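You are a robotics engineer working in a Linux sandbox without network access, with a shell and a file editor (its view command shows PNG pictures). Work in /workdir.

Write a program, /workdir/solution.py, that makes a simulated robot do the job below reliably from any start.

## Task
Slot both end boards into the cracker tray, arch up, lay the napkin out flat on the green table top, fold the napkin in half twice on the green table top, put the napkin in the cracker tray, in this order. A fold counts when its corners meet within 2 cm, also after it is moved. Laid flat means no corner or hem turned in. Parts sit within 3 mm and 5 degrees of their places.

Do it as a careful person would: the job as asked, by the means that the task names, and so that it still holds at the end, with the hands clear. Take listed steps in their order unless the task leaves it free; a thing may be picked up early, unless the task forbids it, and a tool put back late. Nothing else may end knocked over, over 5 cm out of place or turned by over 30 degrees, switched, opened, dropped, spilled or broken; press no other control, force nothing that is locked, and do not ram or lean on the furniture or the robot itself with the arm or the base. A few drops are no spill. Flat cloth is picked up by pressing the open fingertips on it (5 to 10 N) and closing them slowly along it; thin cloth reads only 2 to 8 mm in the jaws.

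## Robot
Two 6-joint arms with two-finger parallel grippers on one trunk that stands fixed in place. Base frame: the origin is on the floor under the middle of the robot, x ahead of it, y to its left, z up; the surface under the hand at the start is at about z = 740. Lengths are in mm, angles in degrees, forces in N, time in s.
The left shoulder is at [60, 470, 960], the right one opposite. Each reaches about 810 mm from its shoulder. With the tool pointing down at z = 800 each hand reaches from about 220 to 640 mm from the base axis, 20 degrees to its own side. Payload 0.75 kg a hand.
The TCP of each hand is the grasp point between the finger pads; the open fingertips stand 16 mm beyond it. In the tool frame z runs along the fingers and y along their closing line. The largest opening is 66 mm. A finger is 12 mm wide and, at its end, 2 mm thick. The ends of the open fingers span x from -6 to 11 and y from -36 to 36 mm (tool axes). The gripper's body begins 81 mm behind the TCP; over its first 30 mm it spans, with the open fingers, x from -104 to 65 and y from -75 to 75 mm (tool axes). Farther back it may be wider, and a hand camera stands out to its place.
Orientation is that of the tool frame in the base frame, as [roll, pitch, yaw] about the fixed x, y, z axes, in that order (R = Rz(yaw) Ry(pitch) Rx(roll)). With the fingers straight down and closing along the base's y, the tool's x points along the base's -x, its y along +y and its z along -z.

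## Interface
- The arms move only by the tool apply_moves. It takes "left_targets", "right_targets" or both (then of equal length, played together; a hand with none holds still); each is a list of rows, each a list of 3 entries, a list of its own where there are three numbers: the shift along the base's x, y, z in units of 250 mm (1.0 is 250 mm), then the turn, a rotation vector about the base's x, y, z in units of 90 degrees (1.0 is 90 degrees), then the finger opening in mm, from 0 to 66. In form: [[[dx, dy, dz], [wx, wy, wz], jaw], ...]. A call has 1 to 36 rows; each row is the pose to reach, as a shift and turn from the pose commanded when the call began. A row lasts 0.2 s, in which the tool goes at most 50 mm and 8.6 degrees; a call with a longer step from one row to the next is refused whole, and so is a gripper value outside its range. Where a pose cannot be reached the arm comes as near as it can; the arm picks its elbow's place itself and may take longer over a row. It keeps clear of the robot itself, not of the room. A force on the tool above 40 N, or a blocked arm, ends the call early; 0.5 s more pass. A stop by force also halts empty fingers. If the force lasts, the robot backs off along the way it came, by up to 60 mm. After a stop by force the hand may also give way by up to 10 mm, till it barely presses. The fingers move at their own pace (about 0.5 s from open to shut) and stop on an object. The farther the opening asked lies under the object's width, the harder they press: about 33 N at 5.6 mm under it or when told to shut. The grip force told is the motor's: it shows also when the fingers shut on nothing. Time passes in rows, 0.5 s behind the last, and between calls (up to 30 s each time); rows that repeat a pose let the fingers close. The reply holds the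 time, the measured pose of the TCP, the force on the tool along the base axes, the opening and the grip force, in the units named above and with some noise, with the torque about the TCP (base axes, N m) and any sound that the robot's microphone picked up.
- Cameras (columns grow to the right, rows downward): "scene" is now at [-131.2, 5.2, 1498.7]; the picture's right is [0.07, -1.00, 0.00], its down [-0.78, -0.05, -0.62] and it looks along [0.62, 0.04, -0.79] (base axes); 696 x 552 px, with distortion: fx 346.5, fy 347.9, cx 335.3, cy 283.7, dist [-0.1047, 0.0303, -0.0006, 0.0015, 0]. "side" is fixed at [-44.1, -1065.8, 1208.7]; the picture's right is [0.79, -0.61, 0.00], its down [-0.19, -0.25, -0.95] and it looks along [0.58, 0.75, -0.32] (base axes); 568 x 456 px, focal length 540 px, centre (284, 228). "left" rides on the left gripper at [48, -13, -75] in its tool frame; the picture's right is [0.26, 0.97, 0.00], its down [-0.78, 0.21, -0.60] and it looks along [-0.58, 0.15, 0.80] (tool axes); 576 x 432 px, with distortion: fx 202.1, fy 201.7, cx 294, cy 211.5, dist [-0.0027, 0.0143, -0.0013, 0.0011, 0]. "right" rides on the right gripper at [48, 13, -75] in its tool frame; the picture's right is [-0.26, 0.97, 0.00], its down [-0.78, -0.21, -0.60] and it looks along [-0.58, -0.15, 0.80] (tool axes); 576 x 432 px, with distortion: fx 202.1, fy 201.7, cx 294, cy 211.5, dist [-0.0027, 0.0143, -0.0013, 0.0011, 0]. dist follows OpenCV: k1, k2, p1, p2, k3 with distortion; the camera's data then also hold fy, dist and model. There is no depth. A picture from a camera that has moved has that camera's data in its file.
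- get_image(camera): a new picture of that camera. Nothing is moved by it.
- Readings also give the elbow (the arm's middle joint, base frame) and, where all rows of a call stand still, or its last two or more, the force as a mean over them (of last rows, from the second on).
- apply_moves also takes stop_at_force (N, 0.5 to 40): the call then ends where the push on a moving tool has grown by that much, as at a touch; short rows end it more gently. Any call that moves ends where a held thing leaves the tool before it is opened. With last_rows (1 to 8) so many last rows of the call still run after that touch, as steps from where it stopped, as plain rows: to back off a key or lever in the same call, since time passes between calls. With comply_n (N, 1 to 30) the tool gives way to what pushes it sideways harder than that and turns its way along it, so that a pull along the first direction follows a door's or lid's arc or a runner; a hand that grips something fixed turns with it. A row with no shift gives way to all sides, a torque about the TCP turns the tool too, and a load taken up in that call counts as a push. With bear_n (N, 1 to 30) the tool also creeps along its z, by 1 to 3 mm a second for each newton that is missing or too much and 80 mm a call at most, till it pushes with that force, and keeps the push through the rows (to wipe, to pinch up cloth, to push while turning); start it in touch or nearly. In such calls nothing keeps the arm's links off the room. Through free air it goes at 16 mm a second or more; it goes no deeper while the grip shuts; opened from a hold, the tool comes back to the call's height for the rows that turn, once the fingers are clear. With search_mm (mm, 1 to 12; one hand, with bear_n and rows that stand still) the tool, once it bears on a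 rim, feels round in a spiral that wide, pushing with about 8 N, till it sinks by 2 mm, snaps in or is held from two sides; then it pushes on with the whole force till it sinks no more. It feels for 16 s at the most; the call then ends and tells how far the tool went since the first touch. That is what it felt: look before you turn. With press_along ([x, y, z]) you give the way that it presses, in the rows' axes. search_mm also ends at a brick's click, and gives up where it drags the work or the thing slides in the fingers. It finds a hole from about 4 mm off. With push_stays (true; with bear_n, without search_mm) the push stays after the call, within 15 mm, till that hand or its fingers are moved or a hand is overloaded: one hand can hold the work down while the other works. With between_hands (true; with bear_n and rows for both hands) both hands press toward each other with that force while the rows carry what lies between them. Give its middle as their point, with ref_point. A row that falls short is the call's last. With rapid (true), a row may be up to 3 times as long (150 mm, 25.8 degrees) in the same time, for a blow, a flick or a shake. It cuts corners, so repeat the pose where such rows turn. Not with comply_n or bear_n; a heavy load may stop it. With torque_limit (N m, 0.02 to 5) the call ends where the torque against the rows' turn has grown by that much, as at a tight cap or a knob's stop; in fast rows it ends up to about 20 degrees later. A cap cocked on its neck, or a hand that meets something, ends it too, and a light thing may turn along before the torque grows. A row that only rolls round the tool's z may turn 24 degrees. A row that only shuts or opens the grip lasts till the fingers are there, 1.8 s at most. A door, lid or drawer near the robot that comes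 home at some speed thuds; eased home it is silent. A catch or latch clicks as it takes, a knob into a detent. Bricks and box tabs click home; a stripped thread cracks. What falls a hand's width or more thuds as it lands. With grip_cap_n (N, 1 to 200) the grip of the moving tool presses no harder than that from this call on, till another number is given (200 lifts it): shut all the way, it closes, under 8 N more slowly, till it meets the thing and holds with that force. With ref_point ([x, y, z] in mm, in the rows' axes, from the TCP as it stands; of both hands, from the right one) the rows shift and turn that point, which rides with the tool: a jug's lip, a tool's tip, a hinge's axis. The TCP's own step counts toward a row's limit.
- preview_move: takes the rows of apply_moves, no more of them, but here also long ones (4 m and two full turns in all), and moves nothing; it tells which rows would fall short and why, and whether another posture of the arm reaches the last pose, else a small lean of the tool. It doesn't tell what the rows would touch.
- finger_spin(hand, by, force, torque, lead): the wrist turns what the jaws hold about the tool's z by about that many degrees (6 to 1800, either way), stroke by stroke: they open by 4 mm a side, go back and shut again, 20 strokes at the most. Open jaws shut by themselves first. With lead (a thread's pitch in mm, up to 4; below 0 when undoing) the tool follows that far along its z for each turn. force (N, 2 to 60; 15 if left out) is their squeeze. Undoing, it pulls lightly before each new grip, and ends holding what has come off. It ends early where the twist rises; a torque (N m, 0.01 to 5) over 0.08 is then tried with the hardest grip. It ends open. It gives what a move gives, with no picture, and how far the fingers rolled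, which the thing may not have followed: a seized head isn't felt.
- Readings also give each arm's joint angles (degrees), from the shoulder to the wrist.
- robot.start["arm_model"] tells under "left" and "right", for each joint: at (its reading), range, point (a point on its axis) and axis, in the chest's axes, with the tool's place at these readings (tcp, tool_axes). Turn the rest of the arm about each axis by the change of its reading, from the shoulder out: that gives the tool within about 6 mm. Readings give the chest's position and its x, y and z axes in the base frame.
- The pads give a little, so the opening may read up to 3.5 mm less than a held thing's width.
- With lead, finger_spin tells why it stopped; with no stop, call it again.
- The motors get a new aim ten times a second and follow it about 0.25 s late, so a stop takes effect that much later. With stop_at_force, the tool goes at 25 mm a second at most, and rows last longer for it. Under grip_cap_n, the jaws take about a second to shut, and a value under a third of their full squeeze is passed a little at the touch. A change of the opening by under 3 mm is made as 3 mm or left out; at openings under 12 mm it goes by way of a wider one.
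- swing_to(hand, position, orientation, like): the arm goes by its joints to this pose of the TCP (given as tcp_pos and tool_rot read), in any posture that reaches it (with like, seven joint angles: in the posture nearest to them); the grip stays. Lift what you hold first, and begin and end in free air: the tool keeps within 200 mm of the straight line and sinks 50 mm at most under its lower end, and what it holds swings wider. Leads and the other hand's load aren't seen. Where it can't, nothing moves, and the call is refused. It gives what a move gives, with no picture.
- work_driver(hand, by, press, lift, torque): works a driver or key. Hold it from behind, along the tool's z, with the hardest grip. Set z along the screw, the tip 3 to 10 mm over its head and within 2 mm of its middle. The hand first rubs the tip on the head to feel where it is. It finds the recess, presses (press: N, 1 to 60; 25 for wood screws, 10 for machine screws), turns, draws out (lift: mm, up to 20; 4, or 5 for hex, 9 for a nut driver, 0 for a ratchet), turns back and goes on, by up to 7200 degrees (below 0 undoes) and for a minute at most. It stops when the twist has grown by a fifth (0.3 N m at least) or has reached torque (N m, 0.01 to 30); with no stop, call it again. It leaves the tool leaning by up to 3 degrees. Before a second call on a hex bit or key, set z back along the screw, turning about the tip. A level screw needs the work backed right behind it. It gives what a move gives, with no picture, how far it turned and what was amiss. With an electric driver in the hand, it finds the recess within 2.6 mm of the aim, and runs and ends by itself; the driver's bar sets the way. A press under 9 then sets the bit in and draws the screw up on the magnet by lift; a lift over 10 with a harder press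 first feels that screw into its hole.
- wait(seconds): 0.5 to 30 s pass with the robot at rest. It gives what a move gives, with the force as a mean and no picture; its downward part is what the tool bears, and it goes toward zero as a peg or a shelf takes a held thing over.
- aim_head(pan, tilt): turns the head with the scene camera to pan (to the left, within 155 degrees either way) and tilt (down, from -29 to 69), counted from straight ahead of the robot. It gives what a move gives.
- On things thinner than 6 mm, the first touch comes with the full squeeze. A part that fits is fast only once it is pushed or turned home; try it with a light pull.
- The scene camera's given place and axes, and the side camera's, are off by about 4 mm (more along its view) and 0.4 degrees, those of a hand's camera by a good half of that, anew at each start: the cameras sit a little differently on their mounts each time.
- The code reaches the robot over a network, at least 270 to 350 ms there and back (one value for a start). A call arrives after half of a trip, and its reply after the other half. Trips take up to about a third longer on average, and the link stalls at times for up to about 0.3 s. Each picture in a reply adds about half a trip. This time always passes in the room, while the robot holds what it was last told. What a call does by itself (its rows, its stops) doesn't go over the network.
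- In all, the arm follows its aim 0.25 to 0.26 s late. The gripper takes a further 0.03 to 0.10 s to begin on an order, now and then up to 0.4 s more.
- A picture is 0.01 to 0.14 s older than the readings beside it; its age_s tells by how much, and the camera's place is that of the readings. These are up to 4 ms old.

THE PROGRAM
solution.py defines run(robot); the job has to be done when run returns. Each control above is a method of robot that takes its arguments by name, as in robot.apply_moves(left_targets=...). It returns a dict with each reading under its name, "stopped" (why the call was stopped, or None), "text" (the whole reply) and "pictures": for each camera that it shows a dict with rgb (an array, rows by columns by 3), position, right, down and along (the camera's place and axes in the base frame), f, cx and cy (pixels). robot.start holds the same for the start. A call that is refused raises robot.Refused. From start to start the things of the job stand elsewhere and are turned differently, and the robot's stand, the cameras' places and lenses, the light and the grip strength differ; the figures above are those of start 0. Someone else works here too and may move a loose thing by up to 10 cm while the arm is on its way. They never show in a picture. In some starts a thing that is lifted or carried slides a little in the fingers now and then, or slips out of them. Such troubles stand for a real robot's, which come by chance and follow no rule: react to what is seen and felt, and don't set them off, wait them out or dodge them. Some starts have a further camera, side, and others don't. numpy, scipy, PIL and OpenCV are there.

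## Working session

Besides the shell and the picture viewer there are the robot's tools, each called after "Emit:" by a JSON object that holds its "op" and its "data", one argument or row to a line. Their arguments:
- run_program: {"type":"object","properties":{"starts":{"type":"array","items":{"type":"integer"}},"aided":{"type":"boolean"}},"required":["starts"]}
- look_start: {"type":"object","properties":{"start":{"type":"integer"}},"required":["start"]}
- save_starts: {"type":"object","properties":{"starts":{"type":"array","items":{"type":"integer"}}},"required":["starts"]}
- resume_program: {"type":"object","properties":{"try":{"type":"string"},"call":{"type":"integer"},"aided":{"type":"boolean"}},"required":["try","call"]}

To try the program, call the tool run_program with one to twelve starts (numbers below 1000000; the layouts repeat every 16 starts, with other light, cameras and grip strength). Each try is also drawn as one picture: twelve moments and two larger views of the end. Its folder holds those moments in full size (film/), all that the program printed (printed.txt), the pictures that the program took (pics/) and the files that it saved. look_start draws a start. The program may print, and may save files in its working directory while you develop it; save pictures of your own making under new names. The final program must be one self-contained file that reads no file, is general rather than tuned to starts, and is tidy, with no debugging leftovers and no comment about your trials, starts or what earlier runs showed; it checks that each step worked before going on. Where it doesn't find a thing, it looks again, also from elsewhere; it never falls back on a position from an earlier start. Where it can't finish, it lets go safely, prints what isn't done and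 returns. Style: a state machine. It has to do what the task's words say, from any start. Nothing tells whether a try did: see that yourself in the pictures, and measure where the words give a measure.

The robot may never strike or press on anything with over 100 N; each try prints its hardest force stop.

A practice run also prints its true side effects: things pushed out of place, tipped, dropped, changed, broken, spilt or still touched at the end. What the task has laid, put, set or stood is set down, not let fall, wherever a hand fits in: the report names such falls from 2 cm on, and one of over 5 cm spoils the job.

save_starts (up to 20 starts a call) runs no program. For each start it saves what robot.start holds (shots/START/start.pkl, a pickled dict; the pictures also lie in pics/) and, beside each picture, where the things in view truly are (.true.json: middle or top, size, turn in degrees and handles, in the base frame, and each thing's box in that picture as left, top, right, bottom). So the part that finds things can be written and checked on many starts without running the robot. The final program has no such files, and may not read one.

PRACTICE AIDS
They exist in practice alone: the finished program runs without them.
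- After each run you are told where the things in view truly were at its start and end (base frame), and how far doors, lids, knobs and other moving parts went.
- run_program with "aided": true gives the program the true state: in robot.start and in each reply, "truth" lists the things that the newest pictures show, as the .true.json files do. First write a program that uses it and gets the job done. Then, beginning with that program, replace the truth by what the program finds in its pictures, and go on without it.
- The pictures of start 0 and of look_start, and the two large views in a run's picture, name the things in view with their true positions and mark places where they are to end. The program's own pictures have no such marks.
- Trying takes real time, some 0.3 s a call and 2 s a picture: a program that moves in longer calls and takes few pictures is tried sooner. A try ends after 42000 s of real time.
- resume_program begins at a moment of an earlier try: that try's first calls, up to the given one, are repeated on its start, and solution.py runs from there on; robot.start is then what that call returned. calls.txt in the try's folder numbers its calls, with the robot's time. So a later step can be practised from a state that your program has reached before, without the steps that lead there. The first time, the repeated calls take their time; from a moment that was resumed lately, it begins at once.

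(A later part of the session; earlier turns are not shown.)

```bash
cd /workdir; ls; wc -l src/*.py dev/*.py; ls /tmp/tick_* 2>/dev/null
```

```text
build.sh
dev
pics
runs
shots
solution.py
src
src_024
start0
v
   122 src/a_geom.py
   286 src/b_fit.py
   244 src/c_robot.py
   204 src/d_survey.py
   192 src/e_reach.py
   210 src/f_boards.py
   124 src/g_cloth.py
   323 src/h_plans.py
   121 src/i_hands.py
   213 src/j_job.py
    50 dev/base0.py
    74 dev/common.py
     9 dev/dry.py
    31 dev/dummy.py
    34 dev/e1.py
    26 dev/e10.py
    22 dev/e11.py
     2 dev/e12.py
     3 dev/e13.py
    16 dev/e14.py
    12 dev/e15.py
    18 dev/e16.py
    30 dev/e17.py
     8 dev/e18.py
     8 dev/e19.py
    61 dev/e2.py
    17 dev/e20.py
    10 dev/e21.py
    14 dev/e22.py
     3 dev/e23.py
     3 dev/e24.py
    23 dev/e3.py
    12 dev/e4.py
    10 dev/e5.py
    10 dev/e6.py
    22 dev/e7.py
    13 dev/e8.py
    11 dev/e9.py
    49 dev/harness.py
     7 dev/hc.py
   121 dev/lab.py
     9 dev/m.py
     7 dev/m2.py
    18 dev/models0.py
    31 dev/mv.py
    29 dev/t1.py
     8 dev/t10.py
    15 dev/t11.py
    16 dev/t12.py
    13 dev/t13.py
     9 dev/t14.py
    15 dev/t15.py
    13 dev/t16.py
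    14 dev/t17.py
     8 dev/t18.py
    15 dev/t19.py
    16 dev/t2.py
    12 dev/t20.py
     9 dev/t21.py
    11 dev/t22.py
    40 dev/t23.py
     7 dev/t24.py
    10 dev/t25.py
     9 dev/t26.py
     6 dev/t27.py
     4 dev/t28.py
     9 dev/t29.py
    14 dev/t3.py
    14 dev/t30.py
     8 dev/t31.py
     8 dev/t32.py
    19 dev/t33.py
    16 dev/t34.py
    13 dev/t35.py
    16 dev/t36.py
    20 dev/t37.py
    15 dev/t38.py
     8 dev/t39.py
    21 dev/t4.py
    15 dev/t40.py
    17 dev/t5.py
    41 dev/t6.py
    35 dev/t7.py
    44 dev/t8.py
    12 dev/t9.py
    70 dev/trace.py
     6 dev/tx.py
    20 dev/u.py
    54 dev/v.py
  3607 total
```

```bash
cd /workdir; cat dev/e24.py; cat dev/lab.py; cat dev/trace.py
```

```text
def experiment(R):
    J=Job(R); restorejob(J,'/workdir/runs/026_start0/state_75.pkl'); k=ticket('e24'); J.view_napkin()
    fold2b(J,(66,66),**[dict(),dict(always=True)][k%2])
def ticket(name):
    k=0
    while True:
        try: os.mkdir('/tmp/tick_%s_%d'%(name,k)); return k
        except FileExistsError: k+=1
def truec(): return np.array(R.thing('napkin')[0]['own_corners'],float) if R.thing('napkin') else np.array([[460,271,741],[553,-64,741],[555,-66,746],[466,269,741.]])
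def hems():
    C=truec(); return [round(math.dist(C[k][:2],C[(k+1)%4][:2])) for k in range(4)]
def trial(J,arm,point,along,gap,force,closing,dip=0,lift=55,back=True):
    H=J.hands; T=min(J.table.stances(arm,point,along),key=lambda o:o[0])[1]
    h0=hems(); H.approach({arm:T},gap)
    H.bear({arm:[(arm.pose,gap)]*3},force)
    s=np.sign(T[:3,1]@heading(along))
    L=H.righted(arm,-1.3*tilt_of(arm.pose)-dip*s)
    rows=[(L,gap)]*3+[(L,g) for g in (np.linspace(gap,0,closing+1)[1:])]
    H.bear({arm:rows},force); g1=arm.gap; h1=hems(); H.feel_floor([arm])
    P=arm.pose
    J.rig.move({arm:[shifted(P,UP*lift)]},speed=80,hold=1); g2=arm.gap
    line='gap %d F %d rows %d dip %d: hems %s -> %s -> %s gap %.1f/%.1f'%(gap,force,closing,dip,h0,h1,hems(),g1,g2)
    note('TRIAL',line,naps()); print(line)
    if back:
        J.rig.move({arm:[shifted(P,UP*3)]},speed=80)
        H.bear({arm:[(arm.pose,0.0)]*2+[(arm.pose,gap)]},max(force,5)); H.rise([arm]); note('undone',naps())
def six(): return np.round([math.dist(truec()[a],truec()[b]) for a,b in ((0,1),(2,3),(0,3),(1,2),(0,2),(1,3))]).astype(int).tolist()
def take2(H,poses,gap,force,closing):
    H.approach(poses,gap)
    H.bear({arm:[(arm.pose,gap)]*3 for arm in poses},force)
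    H.bear({arm:[(L,gap)]*3+[(L,g) for g in np.linspace(gap,0,closing+1)[1:]] for arm in poses for L in [H.righted(arm,-1.3*tilt_of(arm.pose))]},force)
    H.feel_floor(poses); out='pinch %s %s'%(six()[:4],[a.gap for a in poses])
    H.follow({arm: [shifted(arm.pose, UP * 30 + (arm.tip - tip_of(T)) * [1, 1, 0])] for arm, T in poses.items()}, speed=80)
    return out
def take3(H,poses,force=4,gap=66,mid=22,rise=0):
    H.approach(poses,gap)
    H.bear({arm:[(arm.pose,gap)]*3 for arm in poses},force)
    H.bear({arm:[(L,gap)]*3+[(L,mid)] for arm in poses for L in [H.righted(arm,-1.3*tilt_of(arm.pose))]},force)
    H.feel_floor(poses); out='mid %s'%(six()[:4],)
    if rise:
        H.rig.move({a:shifted(a.pose,UP*rise) for a in poses},speed=50,hold=1); H.rig.grip(poses,0)
    else: H.bear({arm:[(arm.pose,0.0)] for arm in poses},force)
    out+=' shut %s %s'%(six()[:4],[a.gap for a in poses])
    for k in range(2):
        jam=[a for a in poses if a.gap>9]
        if not jam: break
        H.rig.move({a:shifted(a.pose,UP*3) for a in jam},jaw=18,speed=50,hold=1); H.rig.grip(jam,0)
        out+=' again %s %s'%(six()[:4],[a.gap for a in poses])
    H.follow({arm: [shifted(arm.pose, UP * 30 + (arm.tip - tip_of(T)) * [1, 1, 0])] for arm, T in poses.items()}, speed=80)
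    return out
def hang_stow(J,inward):
    table,arm,tray=J.table,J.right,J.tray[0].frame.world; T=arm.pose; start=tip_of(T); plans=[]; L=205; high=TABLE_Z+LOW_THINGS+L+25
    for diagonal in yaw_of(tray) + np.array([45, 135, 225, 315]):
        lay = Lay(tray[:3, 3] + heading(diagonal) * 100, diagonal - 90, 1, 235)
        course = [place + UP * TRAY_FLOOR for place in lay.places(lay.descent(L,(14,18))+[(0,8)])]
        over = np.array([course[0][0], course[0][1], high]); top = np.array([start[0], start[1], high]) + inward * 70
        swing = wrap(diagonal + 180 - bearing(inward))
        for swing in (swing, swing - 360 * np.sign(swing))[:1 + (abs(swing) > 120)]:
            marks = [(start + UP * 30, 0), (top, 0)] + [(top + part * (over - top), part) for part in (0.33, 0.67, 1)]
            paths = table.carry({arm: T}, [{arm: (place + UP * arm.floor, tool_yaw(T) + part * swing)} for place, part in marks + [(place, 1) for place in course]], 20)
            if paths: plans.append((abs(swing) / 120 + 8 * (1 + paths[arm][-1][2, 2]), lay, paths))
    _,lay,paths=min(plans,key=lambda p:p[0]); H=J.hands
    H.follow(paths,0,2,speed=110,hold=2); print('hang',six(),naps()[:62],arm.gap); J.rig.look()
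    H.follow(paths,2,-4,speed=120,hold=3); J.rig.look(); H.follow(paths,-4,None,speed=100); H.release(paths,10*lay.travel)
    J.park(*J.arms); J.rig.look(); print('tray',six(),naps()[:85])
def wedge_pose(arm,point,inward,lean,gap):
    """lower (outer) fingertip at point, fingers leaning toward inward"""
    b=bearing(inward); c=[touch_pose(np.array([point[0],point[1],TABLE_Z]),b+s,lean,b,gap) for s in (90,-90)]
    return max(c,key=lambda T:arm.slack(T)-max(abs(arm.joints(T)[5])-100,0)/5 if arm.slack(T)>0 else -99)
def rel(): 
    C=truec(); return [(C[3]-C[0]).round().astype(int).tolist(),(C[2]-C[1]).round().astype(int).tolist(),C[0].astype(int).tolist()]
def bite2(H,poses,sweeps,gap=42,force=8,dip=4):
    first={a:shifted(T,-sweeps.get(a,np.zeros(3))*gap/2) for a,T in poses.items()}
    gaps={a:gap if a in sweeps else PINCH_GAP for a in poses}
    H.approach(first,gaps); H.bear({a:[(a.pose,gaps[a])]*3 for a in poses},force)
    rows={}
    for a in poses:
        s=sweeps.get(a,np.zeros(3)); want=dip*np.sign(a.pose[:3,1]@s)
        L=H.righted(a,(1.0 if a in sweeps else 1.3)*(want-tilt_of(a.pose)))
        rows[a]=[(L,gaps[a])]*3+[(shifted(L,s*gap/4),gaps[a]),(shifted(L,s*gap/2),0),(shifted(L,s*gap/2),0)]
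    H.bear(rows,force); H.feel_floor(poses); out='shut %s %s'%(six()[:4],[a.gap for a in poses])
    for a in sweeps: H.rig.look(a)
    H.follow({arm: [shifted(arm.pose, UP * 30 + (arm.tip - tip_of(T)) * [1, 1, 0]*0)] for arm, T in poses.items()}, speed=80)
    return out
def fold2(J,gap=42,out=8,**k):
    H=J.hands; c=J.cloth.corners; m=(c+np.roll(c,-1,axis=0))/2
    E=sorted(min((m[[0,2]],m[[1,3]]),key=lambda e:np.linalg.norm(e[0]-e[1])),key=lambda e:e@J.open_sides[0]); inward=unit(E[0]-E[1])
    def grasp(table,arms,ends,insets,skews=0):
        found=[]
        for hem,cr in (arms,arms[::-1]):
            o={hem:[(c+(math.degrees(math.acos(-T[2,2]))/12)**2,T) for c,T in table.stances(hem,E[1]+inward*(gap-out),bearing(inward)) if table.bears(hem,shifted(T,-inward*gap/2),gap)>0],
               cr:table.stances(cr,E[0]-inward*CREASE_INSET,bearing(inward)+90)}
            found.append(best_together({a:o[a] for a in arms},24))
        return min((f for f in found if f),key=lambda f:f[0],default=None)
    globals()['fold_grasp']=grasp
    poses,lay,paths=plan_fold(J.table,J.arms,c,J.open_sides[0]); note(posenote(poses))
    hem=min(poses,key=lambda a:np.linalg.norm(tip_of(poses[a])-E[1]))
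    print(posenote(poses),bite2(H,poses,{hem:inward},gap,**k))
    H.follow(paths, 0, -4, speed=130, hold=3); print('air',naps()[:62],[a.gap for a in poses]); J.rig.look()
    H.follow(paths, -4, None, speed=110); H.release(paths,14*lay.travel)
    J.open_sides = [rot_z(lay.line - Pair(poses).line) @ side for side in J.open_sides] + [-lay.travel]
    J.view_napkin(); print('end',six(),naps()[:80]); keepjob(J)
def take4(H,poses,gaps,force=4,mid=24,tip=25,always=False):
    H.approach(poses,gaps)
    H.bear({a:[(a.pose,gaps[a])]*3 for a in poses},force)
    H.bear({a:[(L,gaps[a])]*3+[(L,mid)] for a in poses for L in [H.righted(a,-1.3*tilt_of(a.pose))]},force)
    H.feel_floor(poses); out='mid %s'%(six()[:4],); level={a:a.pose for a in poses}
    if not always:
        H.bear({a:[(a.pose,0.0)] for a in poses},force); out+=' shut %s %s'%(six()[:4],[a.gap for a in poses])
    for k in range(2):
        jam=[a for a in poses if a.gap>9]
        if not jam: break
        T={a:max((shifted(tipped(level[a],s*tip*(1+.4*k)),UP*4) for s in (1,-1)),key=a.slack) for a in jam}
        H.rig.move(T,jaw=17,speed=50,hold=1); H.rig.grip(jam,0)
        out+=' tipped %s %s'%(six()[:4],[a.gap for a in poses]); H.rig.look(jam[0])
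    H.follow({a:[shifted(level[a],UP*30+(tip_of(level[a])-tip_of(T))*[1,1,0])] for a,T in poses.items()},speed=80)
    return out+' up %s'%[a.gap for a in poses]
def fold2b(J,gaps,**k):
    H=J.hands; poses,lay,paths=plan_fold(J.table,J.arms,J.cloth.corners,J.open_sides[0])
    print(gaps,k,take4(H,poses,dict(zip(J.arms,gaps)),**k))
    H.follow(paths, 0, -4, speed=130, hold=3); print('air',naps()[:62],[a.gap for a in poses]); J.rig.look()
    H.follow(paths, -4, None, speed=110); print('laid',six()); H.release(paths,14*lay.travel)
    J.open_sides = [rot_z(lay.line - Pair(poses).line) @ side for side in J.open_sides] + [-lay.travel]
    J.view_napkin(); print('end',six(),naps()[:80]); keepjob(J)
def safe(f,*a,**k):
    try: f(*a,**k)
    except Exception as e: note('HOOK FAILED',repr(e))
def wrapm(owner,name,after=None,before=None):
    f=getattr(owner,name) if not isinstance(owner,dict) else owner[name]
    def g(*a,**k):
        if before: safe(before,*a,**k)
        try: r=f(*a,**k)
        except Setback as e:
            note('SETBACK in',name,e); raise
        if after: safe(after,r,*a,**k)
        return r
    if isinstance(owner,dict): owner[name]=g
    else: setattr(owner,name,g)
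def tb():
    return [(t['name'][:5],t['centre'],t['yaw'],t['tilt']) for n in ('cracker tray','end board') for t in R.thing(n)]
def keepjob(J):
    d=dict(head=J.rig.head_error,arms={a.name:(a.offsets,a.mount,a.side,a.jaw) for a in (J.left,J.right)},floor=(J.left.floor,J.right.floor),
      tray=None if J.tray is None else J.tray[0].frame.world,extra=None if J.tray is None else J.tray[0].frame.world,grip=J.joiner.grip,
      vars={k:v for k,v in vars(J).items() if k not in('rig','arms','left','right','joiner','hands','tray','table','cloth','plan')})
    try: pickle.dump(d,open('state_%d.pkl'%(len(R.log)-1),'wb'))
    except Exception as e: note('keep failed',e)
    R.save()
def restorejob(J,path):
    d=pickle.load(open(path,'rb')); restore(J.rig,path); vars(J).update(d.get('vars',{}))
    J.tray=tray_bodies(d['extra'],J.seated); J.joiner.grip=d.get('grip'); J.left.floor,J.right.floor=d.get('floor',(0,0))
def trace_states():
    for n in STATES:
        wrapm(Job,n,before=lambda J,n=n:(note('=====',n),keepjob(J)))
STATES=[n for n in ('orient','fetch_board','seat_board','spread','drag','hang','set_down','smooth','fold','check_fold','stow','inspect','finish') if hasattr(Job,n)]
def watch_after(r,J,shots,free,others=()):
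    held=[b for b in free if b.frame.parent is shots[0].hand]
    D=inverse(J.drift)@J.arm.pose
    note('watch',(r*100).round().tolist(),'drift',D[:3,3]-J.arm.pose[:3,3],turn_vector(J.drift[:3,:3].T))
    note('   fit',[(b.frame.world[:3,3].round(1).tolist(),round(yaw_of(b.frame.world),1)) for b in free],[b.frame.play.change for b in held],'true',tb())
wrapm(Joiner,'measure',watch_after)
wrapm(Joiner,'go',lambda r,J,path,**k:note('go err',(inverse(J.drift)@J.arm.pose)[:3,3]-path[-1][:3,3],turn_vector((inverse(J.drift)@J.arm.pose)[:3,:3]@path[-1][:3,:3].T),'F',J.arm.force,'gap',J.arm.gap))
wrapm(Joiner,'take',lambda r,J,*a:note('took gap',J.arm.gap,'F',J.arm.force,J.grip[:3,3],tb()))
wrapm(Joiner,'pull',lambda r,J,*a:note('pulled',tb()))
wrapm(Joiner,'lift',lambda r,J,*a:note('lifted',J.arm.gap,tb()))
wrapm(Joiner,'seat',lambda r,J,*a:note('seated',tb()))
wrapm(globals(),'plan_pull',lambda r,*a:note('plan pull',r[0][1,3],yaw_of(r[0])))
wrapm(globals(),'calibrate',lambda r,rig,sc,views,t:note('calib',len(views),r[:3,3],yaw_of(r),rig.left.offsets,rig.right.offsets,tb()))
trace_states()
def nap():
    n=R.thing('napkin')
    return (n[0]['own_corners'],'top',n[0]['top_z'],'open',n[0]['lies_open']) if n else ('unseen',)
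def naps():
    n=R.thing('napkin')
    if not n: return 'unseen'
    C=np.array(n[0]['own_corners']); D=spatial.distance.pdist(C)
    return ' '.join('(%d,%d,%d)'%(c[0],c[1],c[2]-740) for c in C)+' top %d open %.2f d %s'%(n[0]['top_z']-740,n[0]['lies_open'],np.sort(D).round().astype(int))
def st(arms): return ' '.join('%s tip %s F %s gap %.1f fl %.1f'%(a.name[0],a.tip.round(),a.force.round(),a.gap,a.floor) for a in arms)
def view_after(r,J):
    c=J.cloth; note('VIEW',naps()); note('   cloth',c.corners[:,:2].round().astype(int).tolist(),'len',c.lengths.round(),'blunt',c.blunt.round(),'rag',c.ragged.round(),'area %.2f skew %.0f flaws %.1f'%(c.share,c.skew,c.flaws(J.table.near)))
wrapm(Job,'view_napkin',view_after)
wrapm(Hands,'pinch',lambda r,H,poses,*a:note('pinch',st(poses),naps()))
wrapm(Hands,'follow',lambda r,H,paths,*a,**k:note('follow',st(paths),naps()))
wrapm(Hands,'release',lambda r,H,arms,*a,**k:note('released',naps()))
wrapm(Hands,'draw',lambda r,H,paths,*a,**k:note('drawn',naps()))
wrapm(Hands,'unpinch',lambda r,H,arms,*a,**k:note('unpinched',naps()))
wrapm(Hands,'stretch',lambda r,H,a,b:(note('stretched',st([a,b]),'span %.0f'%np.linalg.norm(a.tip-b.tip)),H.rig.look()))
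def posenote(poses): return ' '.join('%s %s yaw %.0f lean %.0f%s'%(a.name[0],tip_of(T)[:2].round(),tool_yaw(T),math.degrees(math.acos(min(-T[2,2],1))),' askew'*bool(askew(T))) for a,T in poses.items())
wrapm(Hands,'take',before=lambda H,poses,*a,**k:note('take',posenote(poses)))
wrapm(Hands,'draw',before=lambda H,S:note('stroke',*['%s by %s'%(posenote({a:T}),d[:2].round()) for a,(T,d) in S.items()]))
def laynote(lay): return 'end %s line %d travel %s run %d'%(lay.end[:2],lay.line,lay.travel[:2],lay.run)
wrapm(globals(),'plan_opening',lambda r,t,p,h,way:note('lay',laynote(r[0]),'FLIP' if r[0].way!=way else '',posenote({a:P[-1] for a,P in r[1].items()})))
wrapm(globals(),'plan_fold',lambda r,*a:note('lay',laynote(r[1])))
wrapm(Cloth,'edges',lambda r,*a:note('edges',[(round(float(c),1),a[:2].astype(int).tolist(),b[:2].astype(int).tolist()) for c,a,b in r[:3]]))
wrapm(Job,'inspect',lambda r,J:note('END',naps(),tb()))
```

Emit:
{"op": "resume_program", "data": {
  "try": "026_start0",
  "call": 75,
  "aided": true
}}

```text
start 0: the program ran to its end; ended at 268 s after 21 calls; force stops 0; side effects: none; picture: runs/039_start0/film.png
truly, at the start (base frame, mm): cracker tray middle [418.0, -350.0, 761.0], turned -8.0 degrees; end board middle [612.0, -293.0, 775.0], turned -100.0 degrees; end board middle [655.0, -301.0, 775.0], turned -100.0 degrees; napkin middle [425.0, 376.0, 759.0], its own corners [[376.0, 390.0, 740.0], [350.0, 308.0, 741.0], [526.0, 376.0, 741.0], [437.0, 501.0, 741.0]], 28% lying open; green table top top [595.0, 40.0, 740.0], turned -90.0 degrees; cracker tray top [418.0, -350.0, 748.0], turned -8.0 degrees; pineapple pulp bundle middle [365.0, -740.0, 763.0], turned -90.0 degrees; small saucer middle [365.0, -740.0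, 748.0], turned -90.0 degrees; juice glass middle [345.0, -855.0, 765.0], turned -90.0 degrees; wooden piston middle [400.0, -635.0, 763.0], turned -90.0 degrees; perforated sleeve middle [535.0, -665.0, 775.0], turned -90.0 degrees; juice pan middle [519.0, -815.0, 753.0], turned -90.0 degrees; press frame middle [472.0, -1040.0, 858.0], turned -90.0 degrees
truly, at the end (base frame, mm): cracker tray middle [418.0, -350.0, 761.0], turned -8.0 degrees; end board middle [612.0, -293.0, 775.0], turned -100.0 degrees; end board middle [655.0, -301.0, 775.0], turned -100.0 degrees; napkin middle [384.0, 29.0, 743.0], its own corners [[479.0, -39.0, 741.0], [480.0, -41.0, 742.0], [481.0, -42.0, 745.0], [486.0, -4.0, 741.0]], 26% lying open; green table top top [595.0, 40.0, 740.0], turned -90.0 degrees; cracker tray top [418.0, -350.0, 748.0], turned -8.0 degrees; wooden piston middle [400.0, -635.0, 763.0], turned -90.0 degrees; pineapple pulp bundle middle [365.0, -740.0, 763.0], turned -90.0 degrees; small saucer middle [365.0, -740.0, 748.0], turned -90.0 degrees; perforated sleeve middle [535.0, -665.0, 775.0], turned -90.0 degrees
(66, 66) {} mid [315, 311, 7, 5] shut [305, 300, 6, 6] [11.0, 11.0] tipped [308, 300, 9, 7] [10.8, 11.0] tipped [307, 299, 9, 7] [9.5, 10.4] up [3.0, 2.9]
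air (509,-124,13) (513,-134,16) (517,-139,18) (521,-118,33) top 18 [3.0, 2.9]
laid [2, 41, 36, 5, 7, 37]
end [2, 39, 36, 3, 5, 37] (479,-39,1) (480,-41,2) (481,-42,5) (486,-4,1) top 25 open 0.26 d [ 2  3  5 36 3
calls 21 sim 267 real 455
```

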